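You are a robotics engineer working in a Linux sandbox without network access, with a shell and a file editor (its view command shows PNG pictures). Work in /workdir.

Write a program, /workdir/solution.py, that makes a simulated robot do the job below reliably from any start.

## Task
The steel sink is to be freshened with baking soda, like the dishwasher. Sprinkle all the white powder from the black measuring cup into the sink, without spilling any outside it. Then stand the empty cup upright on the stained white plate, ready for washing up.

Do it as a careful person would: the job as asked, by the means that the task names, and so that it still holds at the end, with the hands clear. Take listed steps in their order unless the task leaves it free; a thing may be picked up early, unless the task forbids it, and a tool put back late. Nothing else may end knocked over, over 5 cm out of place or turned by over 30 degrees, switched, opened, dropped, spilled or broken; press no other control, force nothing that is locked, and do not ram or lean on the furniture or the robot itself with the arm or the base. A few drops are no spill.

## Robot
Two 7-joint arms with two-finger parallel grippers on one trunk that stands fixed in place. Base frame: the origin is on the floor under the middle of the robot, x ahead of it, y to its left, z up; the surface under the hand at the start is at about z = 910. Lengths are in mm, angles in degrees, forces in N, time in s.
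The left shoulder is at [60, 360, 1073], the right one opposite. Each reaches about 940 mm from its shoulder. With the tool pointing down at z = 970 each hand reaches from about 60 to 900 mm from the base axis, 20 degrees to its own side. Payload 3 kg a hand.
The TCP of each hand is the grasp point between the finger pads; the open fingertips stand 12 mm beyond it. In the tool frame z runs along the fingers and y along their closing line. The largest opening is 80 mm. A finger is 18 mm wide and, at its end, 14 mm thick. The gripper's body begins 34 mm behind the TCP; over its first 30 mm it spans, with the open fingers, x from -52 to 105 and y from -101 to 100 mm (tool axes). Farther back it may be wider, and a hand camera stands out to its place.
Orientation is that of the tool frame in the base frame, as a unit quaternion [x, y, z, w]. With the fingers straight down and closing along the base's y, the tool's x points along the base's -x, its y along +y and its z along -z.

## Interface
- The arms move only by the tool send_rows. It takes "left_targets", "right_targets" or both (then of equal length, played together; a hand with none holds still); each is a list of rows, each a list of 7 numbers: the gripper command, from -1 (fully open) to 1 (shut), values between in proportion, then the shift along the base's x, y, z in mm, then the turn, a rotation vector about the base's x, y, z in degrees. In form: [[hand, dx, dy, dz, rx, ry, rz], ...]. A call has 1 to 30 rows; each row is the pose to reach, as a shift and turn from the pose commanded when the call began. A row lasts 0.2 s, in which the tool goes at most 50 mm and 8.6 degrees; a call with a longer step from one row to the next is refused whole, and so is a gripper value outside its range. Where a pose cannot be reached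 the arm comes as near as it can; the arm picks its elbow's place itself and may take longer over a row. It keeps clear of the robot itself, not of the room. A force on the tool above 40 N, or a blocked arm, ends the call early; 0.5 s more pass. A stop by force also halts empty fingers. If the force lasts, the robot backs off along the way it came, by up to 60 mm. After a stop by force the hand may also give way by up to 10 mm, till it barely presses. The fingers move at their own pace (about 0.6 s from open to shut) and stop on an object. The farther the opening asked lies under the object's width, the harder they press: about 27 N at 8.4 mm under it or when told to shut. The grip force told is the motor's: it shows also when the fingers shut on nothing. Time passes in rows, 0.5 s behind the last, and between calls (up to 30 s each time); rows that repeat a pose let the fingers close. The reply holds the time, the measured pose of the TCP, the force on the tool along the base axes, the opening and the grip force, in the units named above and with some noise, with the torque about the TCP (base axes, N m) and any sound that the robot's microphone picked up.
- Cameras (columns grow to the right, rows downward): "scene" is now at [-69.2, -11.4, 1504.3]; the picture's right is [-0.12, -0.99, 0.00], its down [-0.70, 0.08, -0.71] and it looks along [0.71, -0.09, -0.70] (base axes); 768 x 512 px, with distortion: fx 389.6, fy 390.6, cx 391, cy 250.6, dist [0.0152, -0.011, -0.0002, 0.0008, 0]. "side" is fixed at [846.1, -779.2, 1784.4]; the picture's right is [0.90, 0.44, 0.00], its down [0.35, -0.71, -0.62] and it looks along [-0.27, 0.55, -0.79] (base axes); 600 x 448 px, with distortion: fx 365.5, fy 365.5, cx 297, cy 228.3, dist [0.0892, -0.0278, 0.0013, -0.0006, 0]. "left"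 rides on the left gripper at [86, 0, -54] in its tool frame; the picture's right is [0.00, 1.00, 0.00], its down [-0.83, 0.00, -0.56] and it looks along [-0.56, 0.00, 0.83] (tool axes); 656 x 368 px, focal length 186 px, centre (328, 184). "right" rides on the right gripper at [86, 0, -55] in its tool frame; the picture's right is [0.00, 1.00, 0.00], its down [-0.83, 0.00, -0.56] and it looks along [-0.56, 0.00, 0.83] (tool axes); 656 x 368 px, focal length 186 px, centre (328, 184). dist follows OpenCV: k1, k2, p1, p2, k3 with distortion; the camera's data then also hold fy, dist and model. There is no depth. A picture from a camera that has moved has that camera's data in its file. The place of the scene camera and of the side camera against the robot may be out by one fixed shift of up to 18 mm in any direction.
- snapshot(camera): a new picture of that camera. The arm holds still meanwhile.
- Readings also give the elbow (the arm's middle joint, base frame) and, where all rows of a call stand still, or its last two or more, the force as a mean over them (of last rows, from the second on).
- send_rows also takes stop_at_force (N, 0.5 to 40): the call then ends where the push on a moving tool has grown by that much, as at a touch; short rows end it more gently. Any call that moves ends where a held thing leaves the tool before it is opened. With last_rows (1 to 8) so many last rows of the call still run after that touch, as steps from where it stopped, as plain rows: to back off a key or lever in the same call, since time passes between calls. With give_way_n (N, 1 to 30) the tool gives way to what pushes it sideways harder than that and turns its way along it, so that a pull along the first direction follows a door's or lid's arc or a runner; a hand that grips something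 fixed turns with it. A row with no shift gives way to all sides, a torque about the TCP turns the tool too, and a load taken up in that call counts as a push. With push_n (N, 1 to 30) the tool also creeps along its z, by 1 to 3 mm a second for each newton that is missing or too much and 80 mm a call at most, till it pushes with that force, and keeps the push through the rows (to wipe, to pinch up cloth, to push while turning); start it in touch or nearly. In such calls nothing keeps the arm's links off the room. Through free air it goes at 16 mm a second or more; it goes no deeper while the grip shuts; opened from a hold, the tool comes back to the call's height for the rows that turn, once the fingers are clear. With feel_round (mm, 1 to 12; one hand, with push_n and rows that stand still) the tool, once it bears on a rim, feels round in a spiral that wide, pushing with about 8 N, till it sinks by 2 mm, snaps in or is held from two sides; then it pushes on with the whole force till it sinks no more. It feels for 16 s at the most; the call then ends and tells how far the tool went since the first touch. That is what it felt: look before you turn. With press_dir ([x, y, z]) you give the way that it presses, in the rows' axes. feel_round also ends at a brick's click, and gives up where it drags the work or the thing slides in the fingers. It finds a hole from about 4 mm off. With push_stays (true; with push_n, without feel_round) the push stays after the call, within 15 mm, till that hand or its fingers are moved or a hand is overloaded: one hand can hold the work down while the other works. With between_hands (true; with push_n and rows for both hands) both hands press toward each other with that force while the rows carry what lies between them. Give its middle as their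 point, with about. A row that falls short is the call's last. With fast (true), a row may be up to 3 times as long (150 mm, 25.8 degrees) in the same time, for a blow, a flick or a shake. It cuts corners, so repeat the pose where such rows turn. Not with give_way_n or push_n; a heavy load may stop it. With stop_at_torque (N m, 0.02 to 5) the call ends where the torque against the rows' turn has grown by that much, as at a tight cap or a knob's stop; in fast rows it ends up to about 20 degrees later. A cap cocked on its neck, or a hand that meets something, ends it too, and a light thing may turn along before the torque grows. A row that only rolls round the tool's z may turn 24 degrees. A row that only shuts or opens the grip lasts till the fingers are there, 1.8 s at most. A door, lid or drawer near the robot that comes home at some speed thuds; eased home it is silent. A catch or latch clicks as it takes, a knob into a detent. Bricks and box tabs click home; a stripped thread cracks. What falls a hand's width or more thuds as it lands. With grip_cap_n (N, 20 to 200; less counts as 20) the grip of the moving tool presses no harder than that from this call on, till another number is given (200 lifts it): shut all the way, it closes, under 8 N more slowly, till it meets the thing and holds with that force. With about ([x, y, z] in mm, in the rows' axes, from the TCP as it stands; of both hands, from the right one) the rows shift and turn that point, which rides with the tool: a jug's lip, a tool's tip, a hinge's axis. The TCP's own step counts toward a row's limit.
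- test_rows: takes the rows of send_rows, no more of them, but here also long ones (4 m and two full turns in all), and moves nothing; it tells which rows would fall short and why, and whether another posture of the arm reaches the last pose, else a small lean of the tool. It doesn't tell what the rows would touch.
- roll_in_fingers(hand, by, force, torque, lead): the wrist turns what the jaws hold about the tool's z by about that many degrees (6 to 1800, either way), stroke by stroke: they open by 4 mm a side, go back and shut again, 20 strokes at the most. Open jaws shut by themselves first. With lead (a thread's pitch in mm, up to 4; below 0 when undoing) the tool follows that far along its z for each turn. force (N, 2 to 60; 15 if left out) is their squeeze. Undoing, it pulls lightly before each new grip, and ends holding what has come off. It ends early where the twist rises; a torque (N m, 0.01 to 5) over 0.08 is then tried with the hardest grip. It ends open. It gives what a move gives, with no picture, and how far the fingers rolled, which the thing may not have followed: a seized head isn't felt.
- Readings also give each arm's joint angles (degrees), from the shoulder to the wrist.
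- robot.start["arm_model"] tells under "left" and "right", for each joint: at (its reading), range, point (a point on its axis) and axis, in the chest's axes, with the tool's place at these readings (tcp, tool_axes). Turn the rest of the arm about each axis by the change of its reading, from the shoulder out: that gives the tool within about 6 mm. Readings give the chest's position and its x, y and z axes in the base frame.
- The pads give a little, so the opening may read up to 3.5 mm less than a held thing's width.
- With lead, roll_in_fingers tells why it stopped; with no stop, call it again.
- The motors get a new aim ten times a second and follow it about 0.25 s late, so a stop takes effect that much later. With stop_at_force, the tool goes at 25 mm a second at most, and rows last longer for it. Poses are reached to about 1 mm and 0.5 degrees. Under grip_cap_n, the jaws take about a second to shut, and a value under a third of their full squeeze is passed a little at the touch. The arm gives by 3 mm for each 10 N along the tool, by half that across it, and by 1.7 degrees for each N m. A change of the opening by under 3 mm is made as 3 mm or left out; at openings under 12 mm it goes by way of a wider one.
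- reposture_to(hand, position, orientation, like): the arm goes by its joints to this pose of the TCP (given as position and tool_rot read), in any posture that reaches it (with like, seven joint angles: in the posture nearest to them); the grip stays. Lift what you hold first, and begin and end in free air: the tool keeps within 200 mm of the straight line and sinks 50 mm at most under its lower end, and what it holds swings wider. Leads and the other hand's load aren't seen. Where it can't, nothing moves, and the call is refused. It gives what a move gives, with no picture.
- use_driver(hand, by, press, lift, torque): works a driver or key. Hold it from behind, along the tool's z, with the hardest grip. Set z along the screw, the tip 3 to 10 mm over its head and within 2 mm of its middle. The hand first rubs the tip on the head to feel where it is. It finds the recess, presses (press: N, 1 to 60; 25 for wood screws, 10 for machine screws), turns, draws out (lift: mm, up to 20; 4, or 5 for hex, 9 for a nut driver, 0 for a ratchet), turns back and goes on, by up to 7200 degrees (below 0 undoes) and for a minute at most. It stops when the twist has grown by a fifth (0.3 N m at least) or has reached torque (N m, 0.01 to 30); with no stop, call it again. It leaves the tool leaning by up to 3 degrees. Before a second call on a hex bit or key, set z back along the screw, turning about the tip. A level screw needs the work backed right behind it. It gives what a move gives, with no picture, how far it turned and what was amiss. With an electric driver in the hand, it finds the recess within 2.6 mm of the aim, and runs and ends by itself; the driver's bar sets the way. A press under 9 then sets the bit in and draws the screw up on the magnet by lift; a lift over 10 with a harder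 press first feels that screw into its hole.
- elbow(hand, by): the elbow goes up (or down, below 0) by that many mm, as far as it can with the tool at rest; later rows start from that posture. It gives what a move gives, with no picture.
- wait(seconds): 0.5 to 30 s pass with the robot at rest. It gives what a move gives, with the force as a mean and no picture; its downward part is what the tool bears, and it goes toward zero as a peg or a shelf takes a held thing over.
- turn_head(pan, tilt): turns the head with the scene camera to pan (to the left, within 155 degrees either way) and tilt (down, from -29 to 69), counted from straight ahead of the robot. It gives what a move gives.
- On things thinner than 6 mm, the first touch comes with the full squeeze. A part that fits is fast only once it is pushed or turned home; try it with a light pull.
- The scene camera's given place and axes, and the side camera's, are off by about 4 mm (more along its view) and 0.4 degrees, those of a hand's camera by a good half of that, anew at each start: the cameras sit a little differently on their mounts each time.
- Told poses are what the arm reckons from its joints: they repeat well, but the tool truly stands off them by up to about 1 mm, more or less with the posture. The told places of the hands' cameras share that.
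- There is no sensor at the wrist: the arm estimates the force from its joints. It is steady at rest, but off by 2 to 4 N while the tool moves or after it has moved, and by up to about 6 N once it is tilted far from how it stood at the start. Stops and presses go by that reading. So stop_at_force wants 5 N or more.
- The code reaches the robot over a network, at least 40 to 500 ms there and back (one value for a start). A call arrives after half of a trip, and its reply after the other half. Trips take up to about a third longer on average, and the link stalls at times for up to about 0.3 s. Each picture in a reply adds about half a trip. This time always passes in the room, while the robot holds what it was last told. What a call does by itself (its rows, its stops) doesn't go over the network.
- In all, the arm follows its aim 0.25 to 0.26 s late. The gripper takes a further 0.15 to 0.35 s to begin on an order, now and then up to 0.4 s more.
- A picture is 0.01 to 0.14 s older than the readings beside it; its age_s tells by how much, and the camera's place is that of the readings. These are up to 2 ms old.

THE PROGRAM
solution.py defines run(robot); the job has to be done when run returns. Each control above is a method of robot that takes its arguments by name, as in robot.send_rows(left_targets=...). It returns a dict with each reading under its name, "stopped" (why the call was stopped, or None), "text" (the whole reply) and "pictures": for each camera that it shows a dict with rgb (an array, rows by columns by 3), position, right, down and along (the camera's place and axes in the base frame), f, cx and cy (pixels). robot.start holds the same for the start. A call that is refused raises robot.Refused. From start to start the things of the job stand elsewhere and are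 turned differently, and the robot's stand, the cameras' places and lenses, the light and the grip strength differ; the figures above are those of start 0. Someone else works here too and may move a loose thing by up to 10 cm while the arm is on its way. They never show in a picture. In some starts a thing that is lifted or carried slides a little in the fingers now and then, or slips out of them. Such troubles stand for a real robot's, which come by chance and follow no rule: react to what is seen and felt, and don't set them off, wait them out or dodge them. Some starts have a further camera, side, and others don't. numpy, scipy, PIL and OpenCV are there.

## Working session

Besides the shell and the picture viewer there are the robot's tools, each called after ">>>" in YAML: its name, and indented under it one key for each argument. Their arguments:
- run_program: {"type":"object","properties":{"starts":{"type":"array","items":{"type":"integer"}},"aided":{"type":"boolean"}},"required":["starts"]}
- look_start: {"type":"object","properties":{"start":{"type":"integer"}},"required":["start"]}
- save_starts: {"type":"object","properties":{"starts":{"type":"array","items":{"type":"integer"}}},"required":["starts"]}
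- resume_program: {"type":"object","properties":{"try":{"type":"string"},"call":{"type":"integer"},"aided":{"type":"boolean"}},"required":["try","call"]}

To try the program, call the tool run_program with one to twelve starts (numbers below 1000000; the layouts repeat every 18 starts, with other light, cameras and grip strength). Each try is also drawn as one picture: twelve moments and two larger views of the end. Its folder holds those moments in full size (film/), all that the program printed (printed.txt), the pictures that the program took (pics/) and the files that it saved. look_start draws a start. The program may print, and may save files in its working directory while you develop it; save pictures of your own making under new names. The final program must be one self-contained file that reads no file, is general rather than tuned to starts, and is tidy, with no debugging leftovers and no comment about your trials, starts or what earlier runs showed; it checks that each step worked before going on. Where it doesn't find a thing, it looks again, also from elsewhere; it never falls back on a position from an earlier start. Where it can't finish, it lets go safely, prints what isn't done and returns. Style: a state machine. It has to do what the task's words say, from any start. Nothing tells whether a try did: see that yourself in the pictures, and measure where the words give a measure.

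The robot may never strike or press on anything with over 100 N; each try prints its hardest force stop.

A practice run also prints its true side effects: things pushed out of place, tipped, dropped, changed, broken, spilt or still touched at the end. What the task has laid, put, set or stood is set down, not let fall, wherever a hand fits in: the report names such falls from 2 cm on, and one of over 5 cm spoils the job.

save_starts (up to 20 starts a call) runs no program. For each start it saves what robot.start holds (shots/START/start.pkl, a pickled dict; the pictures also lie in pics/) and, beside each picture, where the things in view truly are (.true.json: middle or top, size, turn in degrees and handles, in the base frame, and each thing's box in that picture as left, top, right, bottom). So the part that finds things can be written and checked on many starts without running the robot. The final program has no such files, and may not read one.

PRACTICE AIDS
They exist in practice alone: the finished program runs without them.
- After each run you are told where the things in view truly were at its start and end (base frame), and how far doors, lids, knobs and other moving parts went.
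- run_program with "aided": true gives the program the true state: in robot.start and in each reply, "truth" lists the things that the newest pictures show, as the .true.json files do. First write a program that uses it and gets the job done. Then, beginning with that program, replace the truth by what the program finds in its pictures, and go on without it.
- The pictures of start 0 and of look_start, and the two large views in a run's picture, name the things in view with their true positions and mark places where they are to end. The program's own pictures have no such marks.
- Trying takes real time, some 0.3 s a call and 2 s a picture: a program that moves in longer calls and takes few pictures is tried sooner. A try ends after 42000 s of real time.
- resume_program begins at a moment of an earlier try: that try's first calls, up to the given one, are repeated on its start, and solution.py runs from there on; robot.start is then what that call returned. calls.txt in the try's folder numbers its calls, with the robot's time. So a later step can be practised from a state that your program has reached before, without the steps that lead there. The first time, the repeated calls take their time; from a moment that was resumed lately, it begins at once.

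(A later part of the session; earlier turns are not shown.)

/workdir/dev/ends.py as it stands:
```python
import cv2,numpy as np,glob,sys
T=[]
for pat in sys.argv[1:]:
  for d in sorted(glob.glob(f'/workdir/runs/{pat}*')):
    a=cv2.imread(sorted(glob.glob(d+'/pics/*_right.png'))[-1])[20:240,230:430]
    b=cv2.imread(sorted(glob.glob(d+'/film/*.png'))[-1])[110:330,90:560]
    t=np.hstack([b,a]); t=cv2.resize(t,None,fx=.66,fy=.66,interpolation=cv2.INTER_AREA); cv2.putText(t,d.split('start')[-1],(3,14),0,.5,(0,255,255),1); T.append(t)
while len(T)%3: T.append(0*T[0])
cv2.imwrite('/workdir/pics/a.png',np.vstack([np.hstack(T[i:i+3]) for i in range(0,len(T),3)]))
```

```bash
cd /workdir; cmp solution.py dev/final_v1.py && echo same; wc -l solution.py; grep -n "open(\|pickle\|truth\|imwrite\|\.save" solution.py; cd runs; ls; python3 ../dev/ends.py 025; ls -la /workdir/pics/a.png
```

```text
same
814 solution.py
002_start0
003_start0
004_start1
004_start2
004_start3
004_start9
005_start10
005_start2
005_start3
005_start4
005_start5
005_start7
005_start8
005_start9
006_start0
006_start1
006_start2
006_start3
007_start0
007_start1
007_start11
007_start12
007_start2
007_start3
008_start0
008_start1
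008_start11
008_start12
008_start2
008_start3
009_start10
009_start13
009_start14
009_start15
009_start16
009_start17
009_start4
009_start5
009_start6
009_start7
009_start8
009_start9
010_start4
010_start5
010_start6
010_start7
010_start8
010_start9
011_start0
012_start5
013_start8
014_start0
014_start10
014_start11
014_start13
014_start14
014_start15
014_start16
014_start17
014_start2
014_start3
014_start4
014_start9
015_start16
016_start106
017_start100
017_start101
017_start102
017_start103
017_start104
017_start105
017_start107
017_start108
017_start109
017_start110
017_start111
017_start112
018_start111
019_start113
019_start114
019_start115
019_start116
019_start117
020_start119
021_start1000
022_start120
022_start121
022_start123
022_start127
023_start1001
023_start1002
023_start1003
023_start1004
023_start1005
023_start1006
023_start1007
023_start1008
023_start1009
023_start1010
023_start1011
023_start1012
024_start1013
024_start1014
024_start1015
024_start1016
024_start1017
024_start1019
024_start1020
025_start2001
025_start2002
025_start2003
025_start2004
025_start2005
025_start2006
025_start2007
025_start2008
025_start2009
025_start2010
025_start2011
025_start2012
-rw-r--r-- 1 agent agent 1024592 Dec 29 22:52 /workdir/pics/a.png
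```

View /workdir/pics/a.png

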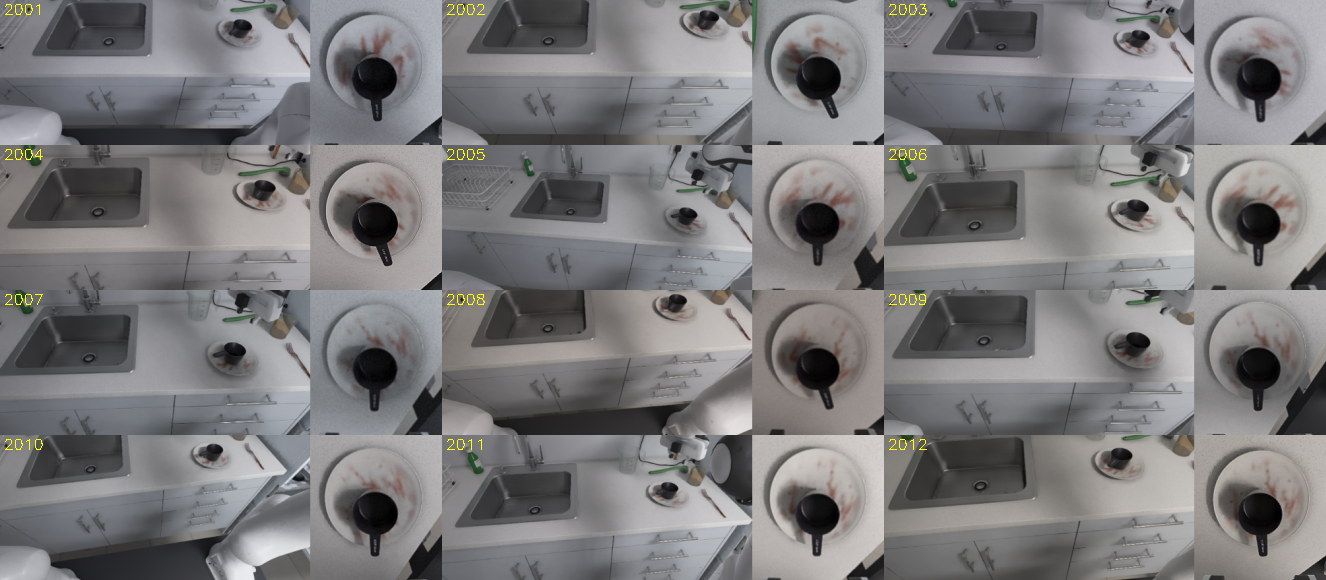

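```bash
cd /workdir/runs; ls 025_start2004 025_start2004/pics; echo; cat 025_start2004/printed.txt; echo ----; cut -c1-170 025_start2004/calls.txt; echo; for d in 021_* 023_* 024_* 025_*; do echo "== $d calls $(wc -l < $d/calls.txt)"; cat $d/printed.txt | cut -c1-200; done
```

```text
025_start2004:
calls.txt
film
film.png
pics
printed.txt
solution.py

025_start2004/pics:
000_left.json
000_left.png
000_right.json
000_right.png
000_scene.json
000_scene.png
000_side.json
000_side.png
004_right.json
004_right.png
006_right.json
006_right.png
010_right.json
010_right.png
013_right.json
013_right.png
018_right.json
018_right.png
020_right.json
020_right.png
023_right.json
023_right.png
025_right.json
025_right.png
029_right.json
029_right.png
033_right.json
033_right.png
037_right.json
037_right.png
041_right.json
041_right.png
046_right.json
046_right.png
050_right.json
050_right.png
053_right.json
053_right.png
063_right.json
063_right.png
065_right.json
065_right.png
068_right.json
068_right.png
073_right.json
073_right.png
075_right.json
075_right.png
078_right.json
078_right.png
080_right.json
080_right.png
082_right.json
082_right.png
092_right.json
092_right.png

Done: the powder is in the sink and the empty cup stands on the plate.
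----
1 4.0 s send_rows
2 6.6 s send_rows
3 6.9 s snapshot
4 11.3 s send_rows
5 11.6 s snapshot
6 15.3 s send_rows
7 18.6 s send_rows
8 18.9 s snapshot
9 20.8 s send_rows
10 21.1 s snapshot
11 22.6 s send_rows
12 24.4 s send_rows
13 27.1 s send_rows
14 27.4 s snapshot
15 29.4 s send_rows
16 29.8 s snapshot
17 33.4 s send_rows
18 33.7 s snapshot
19 36.6 s send_rows
20 36.9 s snapshot
21 38.9 s elbow
22 41.2 s send_rows
23 41.5 s snapshot
24 43.5 s elbow
25 46.3 s send_rows
26 46.6 s snapshot
27 48.6 s elbow
28 53.2 s send_rows
29 53.5 s snapshot
30 55.5 s elbow
31 60.4 s send_rows
32 60.6 s snapshot
33 62.7 s elbow
34 64.4 s send_rows
35 68.2 s send_rows
36 68.4 s snapshot
37 72.5 s send_rows
38 75.7 s send_rows
39 75.9 s snapshot
40 77.8 s wait
41 80.6 s send_rows
42 80.9 s snapshot
43 83.0 s send_rows
44 84.7 s send_rows
45 86.0 s send_rows
46 88.3 s send_rows
47 90.5 s send_rows
48 92.3 s send_rows
49 92.6 s snapshot
50 95.7 s send_rows
51 96.0 s snapshot
52 97.8 s send_rows
53 98.1 s snapshot
54 99.5 s send_rows
55 101.3 s send_rows
56 104.0 s send_rows
57 104.3 s snapshot
58 106.5 s send_rows
59 106.7 s snapshot
60 110.5 s send_rows
61 110.8 s snapshot
62 114.1 s send_rows
63 114.4 s snapshot
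64 116.2 s send_rows
65 116.4 s snapshot
66 118.2 s send_rows
67 119.7 s send_rows
68 121.0 s send_rows
69 122.4 s send_rows
70 124.6 s send_rows
71 126.8 s send_rows
72 128.6 s send_rows
73 129.0 s snapshot

== 021_start1000 calls 63
lift: the cup slipped out of the fingers
Done: the powder is in the sink and the empty cup stands on the plate.
== 023_start1001 calls 65
Done: the powder is in the sink and the empty cup stands on the plate.
== 023_start1002 calls 67
Done: the powder is in the sink and the empty cup stands on the plate.
== 023_start1003 calls 67
pour: the cup slipped out of the fingers
Done: the powder is in the sink and the empty cup stands on the plate.
== 023_start1004 calls 78
carry_to_sink: the cup slipped out of the fingers
lift: the cup slipped out of the fingers
Done: the powder is in the sink and the empty cup stands on the plate.
== 023_start1005 calls 48
Done: the powder is in the sink and the empty cup stands on the plate.
== 023_start1006 calls 63
Done: the powder is in the sink and the empty cup stands on the plate.
== 023_start1007 calls 51
Done: the powder is in the sink and the empty cup stands on the plate.
== 023_start1008 calls 50
Done: the powder is in the sink and the empty cup stands on the plate.
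== 023_start1009 calls 121
turn_cup: the cup slipped out of the fingers
turn_cup: the cup slipped out of the fingers
lift: the cup slipped out of the fingers
carry_to_plate: the cup slipped out of the fingers
grasp: the cup is not where it was
Done: the powder is in the sink and the empty cup stands on the plate.
== 023_start1010 calls 64
Done: the powder is in the sink and the empty cup stands on the plate.
== 023_start1011 calls 52
Done: the powder is in the sink and the empty cup stands on the plate.
== 023_start1012 calls 49
Done: the powder is in the sink and the empty cup stands on the plate.
== 024_start1013 calls 51
Done: the powder is in the sink and the empty cup stands on the plate.
== 024_start1014 calls 51
Done: the powder is in the sink and the empty cup stands on the plate.
== 024_start1015 calls 91
carry_to_sink: the cup slipped out of the fingers
carry_to_sink: the cup slipped out of the fingers
lift: the cup slipped out of the fingers
lift: the cup slipped out of the fingers
recover: stopped in row 1 (right hand): the held thing left the tool; the commanded pose is now the measured one
pour: the cup slipped out of the fingers
Not found: cup
Not done: the powder is not all in the sink.
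Not done: the cup does not stand on the plate.
== 024_start1016 calls 51
Done: the powder is in the sink and the empty cup stands on the plate.
== 024_start1017 calls 64
Done: the powder is in the sink and the empty cup stands on the plate.
== 024_start1019 calls 65
Done: the powder is in the sink and the empty cup stands on the plate.
== 024_start1020 calls 65
Done: the powder is in the sink and the empty cup stands on the plate.
== 025_start2001 calls 62
lift: the cup slipped out of the fingers
Done: the powder is in the sink and the empty cup stands on the plate.
== 025_start2002 calls 51
Done: the powder is in the sink and the empty cup stands on the plate.
== 025_start2003 calls 51
Done: the powder is in the sink and the empty cup stands on the plate.
== 025_start2004 calls 73
Done: the powder is in the sink and the empty cup stands on the plate.
== 025_start2005 calls 51
Done: the powder is in the sink and the empty cup stands on the plate.
== 025_start2006 calls 50
Done: the powder is in the sink and the empty cup stands on the plate.
== 025_start2007 calls 64
Done: the powder is in the sink and the empty cup stands on the plate.
== 025_start2008 calls 64
lift: the cup slipped out of the fingers
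Done: the powder is in the sink and the empty cup stands on the plate.
== 025_start2009 calls 65
Done: the powder is in the sink and the empty cup stands on the plate.
== 025_start2010 calls 65
Done: the powder is in the sink and the empty cup stands on the plate.
== 025_start2011 calls 50
Done: the powder is in the sink and the empty cup stands on the plate.
== 025_start2012 calls 50
Done: the powder is in the sink and the empty cup stands on the plate.
```

```bash
cd /workdir; sed -n 400,814p solution.py
```

```text
            self.take(self.robot.elbow(hand=self.side, by=200))

    def look(self, camera=None):
        camera = camera or self.side
        return Picture(self.robot.snapshot(camera=camera)["pictures"][camera])


# --------------------------------------------------------------------------------- job

Grip = namedtuple("Grip", "flip lean roll")     # unflipped, the camera is over the cup
POURING_GRIP = Grip(0, 20, 0)                   # leaning toward the handle's end
FETCHING_GRIPS = [Grip(flip, lean, roll)        # for a handle that is out of that grip's reach
                  for roll in (0, 12, -12, 24, -24)
                  for flip, lean in ((0, 0), (1, 0), (0, 20), (1, 15), (1, -15), (0, -12),
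                                     (0, 35), (1, 28), (1, -22))]
GRIP_POINT = np.array([55.0, 0.0, -2.5])        # in the cup's frame
FOOT = np.array([0.0, 0.0, -CUP_HEIGHT])
LIP = np.array([-CUP_RADIUS, 0.0, 0.0])
CARRY_HEIGHT, CARRY_HEIGHT_AT_PLATE = 30.0, 45.0
FLAT_REACH = 35.0                               # this far off the plate's middle the cup still stands level
TRAVEL_Z = 1130.0
SINK_HEADING = 160.0

# The cup's lip from the middle of the bowl (x, y, z), the handle's heading and the cup's tilt.
# The powder runs from about 70 degrees on; the hand stays in front of the tap.
OVER_BOWL = [(-60, -190, 85, 160, 0), (-85, -160, 75, 145, 35), (-95, -125, 75, 115, 68)]
SPRINKLING = [(-95, -85, 100, 101, 105), (-95, -45, 150, 97, 140)]
SHAKING = (-95, -45, 170, 97, 148)

# The parts of the counter that are searched, as middle and half sizes.
SEARCH_AREAS = {"cup": ((640, -200), (300, 500)),
                "plate": ((600, -300), (270, 450)),
                "sink": ((700, 150), (300, 500))}
NEARBY = (136, 136)
SURVEY_STANCES = [stance((520, -120, 1300)), stance((520, -330, 1280), 0, -10), stance((480, 0, 1330), 30)]


def grasp_stance(cup, grip):
    """The stance for this grip on the cup's handle, or None if the arm cannot take it and lift."""
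    turn = Rotation.from_euler("XYZ", [grip.roll, 180 + grip.lean, 180 * grip.flip], degrees=True)
    tool = cup @ Pose(GRIP_POINT, turn)
    place = stance_of(tool, bearing(tool.p - SHOULDER) + 45)
    return place if comfortable(place) and comfortable(raised(place, 45)) else None


def overhead(place):
    """A stance at travelling height, over the given one or as near as the arm's reach allows."""
    return within_reach(raised(place, max(0.0, TRAVEL_Z - place[2])), 150)


class Job:
    """The state machine: each state is a method that returns the next state, or None at the end."""

    MOST_STATES, MOST_TROUBLES, MOST_REGRIPS, MOST_POURS = 90, 14, 4, 2

    def __init__(self, robot):
        self.robot = robot
        self.arm = Arm(robot, "right")
        self.sink = self.plate = self.cup = None    # poses, as last seen
        self.grip = None
        self.held = self.fresh_hold = None          # the cup's pose in the tool's frame: now, and as taken
        self.misses = []                            # grips that failed, each with the cup's pose then
        self.emptied = self.set_on_plate = self.standing = self.plate_doubted = False
        self.troubles = self.regrips = self.pours = 0

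    def run(self):
        state = self.clear_left_arm
        for _ in range(self.MOST_STATES):
            try:
                state = state()
            except (Trouble, self.robot.Refused) as trouble:
                print(f"{state.__name__}: {trouble}")
                self.troubles += 1
                if self.troubles > self.MOST_TROUBLES:
                    break
                if isinstance(trouble, CupLost):
                    self.cup = self.held_cup()
                state = self.recover
            if state is None:
                break
        self.withdraw()
        if not self.emptied:
            print("Not done: the powder is not all in the sink.")
        if not self.standing:
            print("Not done: the cup does not stand on the plate.")
        if self.emptied and self.standing:
            print("Done: the powder is in the sink and the empty cup stands on the plate.")

    # ---- states

    def clear_left_arm(self):
        """Park the left hand out of the right arm's way."""
        left = Arm(self.robot, "left")
        left.move(stance((400, left.stance[1], 1300)), stance((300, 560, 1300)), step=48)
        self.arm.take(left.reading)
        return self.survey

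    def survey(self):
        """Find the cup, the plate and the sink, from one place after another."""
        found = {}
        for place, camera in itertools.product(SURVEY_STANCES, ("right", "scene")):
            self.travel(place)
            picture = self.arm.look(camera)
            for name, finder in (("cup", find_cup), ("plate", find_plate), ("sink", find_sink)):
                if name not in found:
                    score, where = finder(picture, *SEARCH_AREAS[name])
                    if score > MATCH[name]:
                        found[name] = where
                if name == "cup" and name in found:
                    picture.hide(found[name])
            if len(found) == len(SEARCH_AREAS):
                self.sink, self.plate, self.cup = found["sink"], found["plate"], found["cup"]
                self.standing = self.cup_is_placed()
                return None if self.standing else self.inspect
        print("Not found:", ", ".join(sorted(SEARCH_AREAS.keys() - found.keys())))
        return None

    def inspect(self):
        """Look at the cup from close above, and decide what is left to do."""
        offset = (self.cup.p - SHOULDER) * [1, 1, 0]
        above = SHOULDER + offset * min(1.0, 730 / np.linalg.norm(offset))
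        heading = np.clip(self.arm.stance[3], bearing(offset) - 30, bearing(offset) + 130)
        self.travel(stance((above[0], above[1], TRAVEL_Z), heading))
        picture = self.arm.look()
        if not self.see_cup(picture):
            return self.survey
        if not self.see_plate(picture) and self.set_on_plate:
            return self.survey
        self.standing = self.cup_is_placed()
        return None if self.standing else self.grasp

    def grasp(self):
        """Take the handle with the best grip in reach, looking again twice on the way down."""
        self.set_on_plate = False
        missed = [grip for grip, cup in self.misses if max(gap(cup, self.cup)) < 12]
        choices = [(grip, grasp_stance(self.cup, grip)) for grip in [POURING_GRIP] + FETCHING_GRIPS
                   if grip not in missed]
        self.grip, place = next((choice for choice in choices if choice[1] is not None), (None, None))
        if place is None:
            print("The cup's handle is out of reach.")
            return None
        self.misses.append((self.grip, self.cup))
        self.arm.fingers = AJAR
        self.travel(raised(place, 45))
        for _ in range(2):
            planned = self.cup
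            seen = self.see_cup(self.arm.look(), MATCH["same cup"], planned.heading + np.array([-4, 0, 4]))
            if not seen or level_distance(self.cup.p, planned.p) > 12:
                raise Trouble("the cup is not where it was")
            place = stance_of(self.cup @ planned.inverse() @ pose_of(place), place[3])
            if self.arm.stance[2] < place[2] + 30:
                break
            self.arm.move(raised(place, 20), step=10)
        self.arm.move(raised(place, 18), step=10)
        if self.arm.feel_down(self.arm.stance[2] - place[2], 8) and self.arm.stance[2] > place[2] + 3:
            raise Trouble("the fingers met something on their way to the handle")
        self.arm.set_fingers(SHUT)
        if not HANDLE_WIDTH[0] < self.arm.read("gripper_width") < HANDLE_WIDTH[1]:
            self.arm.set_fingers(AJAR)
            raise Trouble("the fingers did not close on the handle")
        self.arm.holding = True
        self.misses.clear()
        self.held = pose_of(place).inverse() @ self.cup
        return self.lift if self.grip == POURING_GRIP else self.turn_cup

    def lift(self):
        """Note how the cup lies in the fingers, lift it and see that it stays so."""
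        self.see_held_cup()
        self.fresh_hold = self.held
        self.lift_to(self.carry_height(self.plate.p if self.pouring_is_over() else self.free_spot()))
        if self.grip_has_slid() and level_distance(self.cup.p, self.plate.p) > PLATE_RADIUS + CUP_RADIUS:
            return self.regrip
        return self.carry_to_plate if self.pouring_is_over() else self.carry_to_sink

    def turn_cup(self):
        """Set the cup down again, placed and turned so that its handle can be taken for pouring."""
        headings = (130, 190) if self.grip.flip == 0 else (-10, 0)
        self.carry(self.free_spot(), float(np.clip(self.arm.stance[3], *headings)))
        self.set_down(COUNTER_Z)
        return self.inspect

    def regrip(self):
        """Set the cup down on the counter, to take it afresh."""
        self.regrips += 1
        self.set_down(COUNTER_Z)
        return self.inspect

    def carry_to_sink(self):
        """Stop beside the sink to check the grip."""
        self.carry(self.free_spot(), SINK_HEADING)
        return self.regrip if self.grip_has_slid() else self.pour

    def pour(self):
        """Tip the cup over the bowl, moving it along with a light shake, until it looks empty."""
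        for stage in OVER_BOWL:
            self.arm.move(self.pouring_stance(stage), step=28, turn=5)
            self.see_held_cup()
            self.arm.raise_elbow()
        for start, end in zip(OVER_BOWL[-1:] + SPRINKLING, SPRINKLING):
            self.shake(np.linspace(start, end, 17)[1:], 5)
            picture = self.see_held_cup()
            self.arm.raise_elbow()
        for _ in range(4):
            self.emptied = powder_share(picture, self.cup) < 0.002
            if self.emptied:
                break
            self.arm.move(self.pouring_stance(SHAKING), step=20, turn=4)
            self.shake([SHAKING] * 12, 14)
            picture = self.see_held_cup()
        self.pours += 1
        return self.leave_sink

    def leave_sink(self):
        """Right the cup over the bowl, then bring it back over the counter."""
        stages = [stage for stage in OVER_BOWL + SPRINKLING if stage[4] < self.held_cup().tilt - 10]
        self.arm.move(*map(self.pouring_stance, stages[::-1] + OVER_BOWL[:1]), step=35)
        picture = self.see_held_cup()
        self.emptied = self.emptied and powder_share(picture, self.cup) < 0.05
        self.carry(self.free_spot(), SINK_HEADING)
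        if not self.pouring_is_over():
            raise Trouble("there is still powder in the cup")
        return self.regrip if self.grip_has_slid() else self.carry_to_plate

    def carry_to_plate(self):
        """Stop short of the plate to see where it is now, then go over its middle."""
        heading = float(np.interp(self.plate.p[0] - self.sink.p[0], [-150, 20], [110, 160]))
        away = bearing(self.free_spot() - self.plate.p)
        for distance in (150, 195):
            spot = self.plate.p + distance * direction(away)
            sideways = (h for h in np.arange(away + 90, heading, -10)
                        if comfortable(self.carrying_stance(spot, h, CARRY_HEIGHT_AT_PLATE)))
            self.carry(spot, next(sideways, heading), CARRY_HEIGHT_AT_PLATE)
            if self.see_plate(self.see_held_cup()):
                self.carry(self.plate.p, heading, CARRY_HEIGHT_AT_PLATE)
                return self.stand_on_plate
        self.carry(self.free_spot(), heading, CARRY_HEIGHT_AT_PLATE)
        self.set_down(COUNTER_Z)
        return self.survey

    def stand_on_plate(self):
        """Set the cup down; if the plate's rim does not show round it, first look from the side once more."""
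        self.see_held_cup()
        self.arm.move(self.carrying_stance(self.plate.p, self.arm.stance[3], PLATE_HEIGHT + 5), step=10)
        picture = self.see_held_cup()
        picture.hide(self.cup)
        rim = max(plate_rims(picture, self.plate.p, NEARBY), key=first)[1]
        self.plate_doubted = level_distance(rim.p, self.cup.p) > 25 and not self.plate_doubted
        if self.plate_doubted:
            raise Trouble("the plate does not show under the cup")
        self.set_down(COUNTER_Z + PLATE_FLOOR)
        self.set_on_plate = True
        return self.inspect

    def recover(self):
        """Go on from a step that did not work, by what the hand holds now."""
        if not self.arm.holding:
            self.rise()
            self.arm.set_fingers(AJAR)
            return self.survey if self.cup is None else self.inspect
        if self.grip != POURING_GRIP:
            return self.regrip
        if self.over_sink():
            return self.leave_sink
        return self.carry_to_plate if self.pouring_is_over() else self.carry_to_sink

    def withdraw(self):
        """Leave the hand empty and clear of everything."""
        try:
            if self.arm.holding:
                if self.over_sink():
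                    self.arm.move(self.pouring_stance(OVER_BOWL[0]), step=25)
                self.carry(self.free_spot(), self.arm.stance[3], CARRY_HEIGHT_AT_PLATE)
                self.set_down(COUNTER_Z)
            self.rise()
        except (Trouble, self.robot.Refused) as trouble:
            print(f"withdraw: {trouble}")

    # ---- seeing

    def see_cup(self, picture, least=MATCH["cup"], headings=ALL_HEADINGS):
        """Find the free cup near where it was."""
        score, cup = find_cup(picture, self.cup.p, NEARBY, COUNTER_Z, headings)
        if level_distance(cup.p, self.plate.p) < PLATE_RADIUS:
            score, cup = find_cup(picture, cup.p, (16, 16), COUNTER_Z + PLATE_FLOOR, headings)
        if score > least:
            self.cup = cup
        return score > least

    def see_plate(self, picture):
        """Find the plate near where it was."""
        picture.hide(self.cup)
        score, plate = find_plate(picture, self.plate.p, NEARBY)
        if score > MATCH["plate"]:
            self.plate = plate
        return score > MATCH["plate"]

    def see_held_cup(self):
        """Measure how the cup lies in the fingers, and return the picture."""
        picture = self.arm.look()
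        score, cup = find_held_cup(picture, self.held_cup(), self.arm.pose.p)
        if score > MATCH["held"]:
            self.held = self.arm.pose.inverse() @ cup
        else:
            self.arm.rest(0.5)
        self.cup = self.held_cup()
        return picture

    def cup_is_placed(self):
        return self.set_on_plate and level_distance(self.cup.p, self.plate.p) < FLAT_REACH

    def pouring_is_over(self):
        return self.emptied or self.pours >= self.MOST_POURS

    def held_cup(self):
        return self.arm.pose @ self.held

    def grip_has_slid(self):
        """Whether the handle has crept so far toward the fingertips that a fresh grip is due."""
        self.see_held_cup()
        slide = self.held.inverse().p - self.fresh_hold.inverse().p
        swing = gap(self.held, self.fresh_hold)[1]
        return self.regrips < self.MOST_REGRIPS and (slide[2] > 6 or slide[0] > 18 or swing > 14)

    def level_lean(self):
        """The tool's lean at which the held cup is level."""
        return float(-np.degrees(np.arcsin(self.held.r.apply(UP)[0])))

    def foot_height(self):
        cup = self.held_cup()
        return cup.apply(FOOT)[2] - CUP_FOOT_RADIUS * np.sin(np.radians(cup.tilt)) - COUNTER_Z

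    def over_sink(self):
        return self.sink.inverse().apply(self.held_cup().p)[1] > -SINK_SIDE

    def free_spot(self):
        """A place on the counter beside the sink, clear of the plate."""
        spots = [self.sink.apply([x, -SINK_SIDE - 72, 0]) for x in (-150, -210, -80, -10)]
        return max(spots, key=lambda spot: min(level_distance(spot, self.plate.p), 175))

    # ---- moving

    def rise(self):
        """Lift the empty hand to the height at which it travels, drawing in as needed."""
        place = self.arm.stance
        if place[2] < TRAVEL_Z - 10:
            clear = raised(place, min(45, TRAVEL_Z - place[2]))
            self.arm.move(clear, overhead(clear), step=25)

    def travel(self, place):
        """Bring the empty hand to a stance over the top of the things on the counter."""
        if max(gap(self.arm.pose, pose_of(place))) < 3:
            return
        self.rise()
        start, over = self.arm.stance, overhead(place)
        way = [overhead(between) for between in np.linspace(start, over, 5)[1:-1]]
        self.arm.move(*way, over, place)

    def placing_stance(self, point, goal, heading, lean, roll=0.0):
        """The stance that brings a point of the held cup to a goal."""
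        offset = (pose_of(stance(np.zeros(3), heading, lean, roll)) @ self.held).apply(point)
        return stance(goal - offset, heading, lean, roll)

    def carrying_stance(self, spot, heading, height):
        lean, roll = (self.level_lean(), 0.0) if self.grip == POURING_GRIP else self.arm.stance[4:]
        return self.placing_stance(FOOT, np.array([spot[0], spot[1], COUNTER_Z + height]), heading, lean, roll)

    def pouring_stance(self, stage):
        *lip, heading, tilt = stage
        place = self.placing_stance(LIP, self.sink.apply(lip), heading + self.sink.heading, tilt + self.level_lean())
        wrist_z = place[2] + HAND_LENGTH * np.cos(np.radians(place[4]))
        return within_reach(raised(place, max(0.0, COUNTER_Z + 110 - wrist_z)), 40)

    def carry_height(self, spot):
        way = np.linspace(self.held_cup().p, spot, 20)
        near_plate = min(level_distance(point, self.plate.p) for point in way) < PLATE_RADIUS + CUP_RADIUS + 20
        return CARRY_HEIGHT_AT_PLATE if near_plate else CARRY_HEIGHT

    def lift_to(self, height):
        """Raise the held cup straight up if its foot is well below this height."""
        if self.foot_height() < height - 8:
            self.arm.move(raised(self.arm.stance, height - self.foot_height()), step=10)

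    def carry(self, spot, heading, height=None):
        """Carry the cup low and level; most of a turn waits until the cup is well on its way."""
        height = height or self.carry_height(spot)
        self.lift_to(height)
        start, start_heading = self.held_cup().apply(FOOT), self.arm.stance[3]
        shares = np.linspace(0, 1, 9)[1:]
        self.arm.move(*(self.carrying_stance(start + (spot - start) * share * (2 - share),
                                             start_heading + (heading - start_heading) * share, height)
                        for share in shares), step=35)

    def shake(self, stages, width):
        """Go through the pouring stages one a row, swaying the cup from side to side."""
        sways = [0, 1, -1] + [1, -1] * len(stages)
        places = [self.pouring_stance(stage) + stance(width * sway * direction(stage[3] + 90))
                  for stage, sway in zip(stages, sways)]
        end = self.pouring_stance(stages[-1])
        self.arm.move(*places, end, end, end, step=45, turn=5.5)

    def set_down(self, floor):
        """Lower the cup until it is felt to stand, let go and lift the hand away."""
        height = floor - COUNTER_Z
        self.arm.move(self.carrying_stance(self.held_cup().apply(FOOT), self.arm.stance[3], height + 12), step=8)
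        for _ in range(3):
            touched = self.arm.feel_down(max(4.0, self.foot_height() - height + 7), 6)
            if touched and self.foot_height() < height + 4:
                break
        self.cup = self.held_cup()
        self.arm.set_fingers(AJAR)
        self.rise()


def run(robot):
    Job(robot).run()
```

View /workdir/runs/025_start2004/film.png

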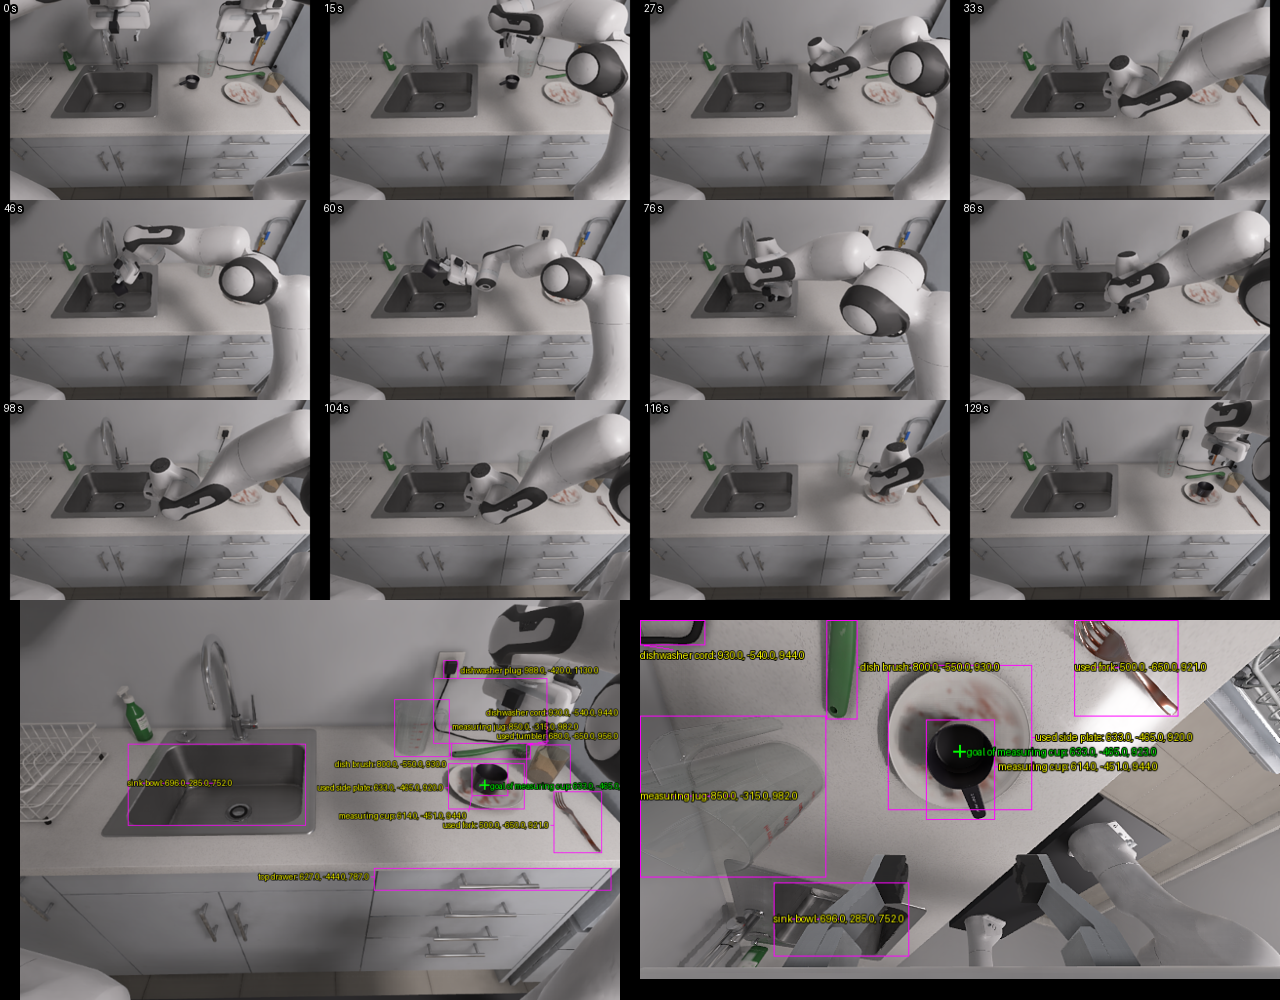

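```bash
cd /workdir/runs/025_start2004/pics; python3 -c "
from PIL import Image, ImageDraw
names=['037','041','046','050','053','063','065','068','073','075','078','080','082','092']
W,H=437,245
im=Image.new('RGB',(W*3,H*5))
for i,n in enumerate(names):
    p=Image.open(n+'_right.png').convert('RGB').resize((W,H)); ImageDraw.Draw(p).text((4,4),n,fill=(255,255,0)); im.paste(p,(i%3*W,i//3*H))
im.save('/workdir/pics/b2004.png')"
```

```text
(no output)
```

View /workdir/pics/b2004.png

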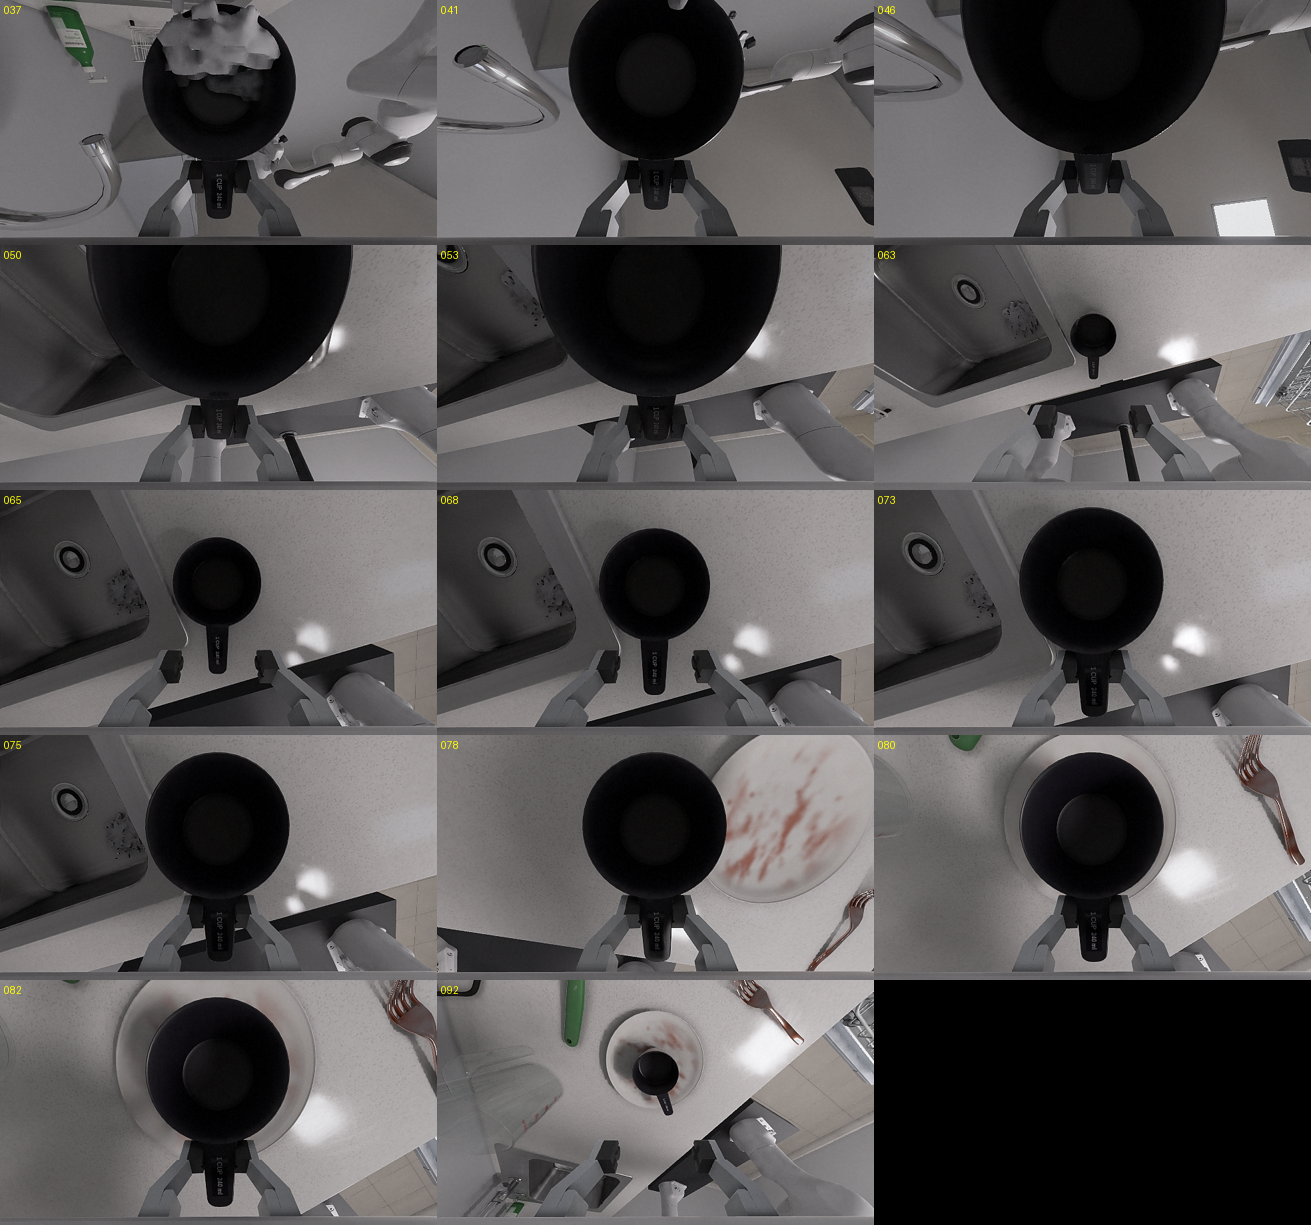

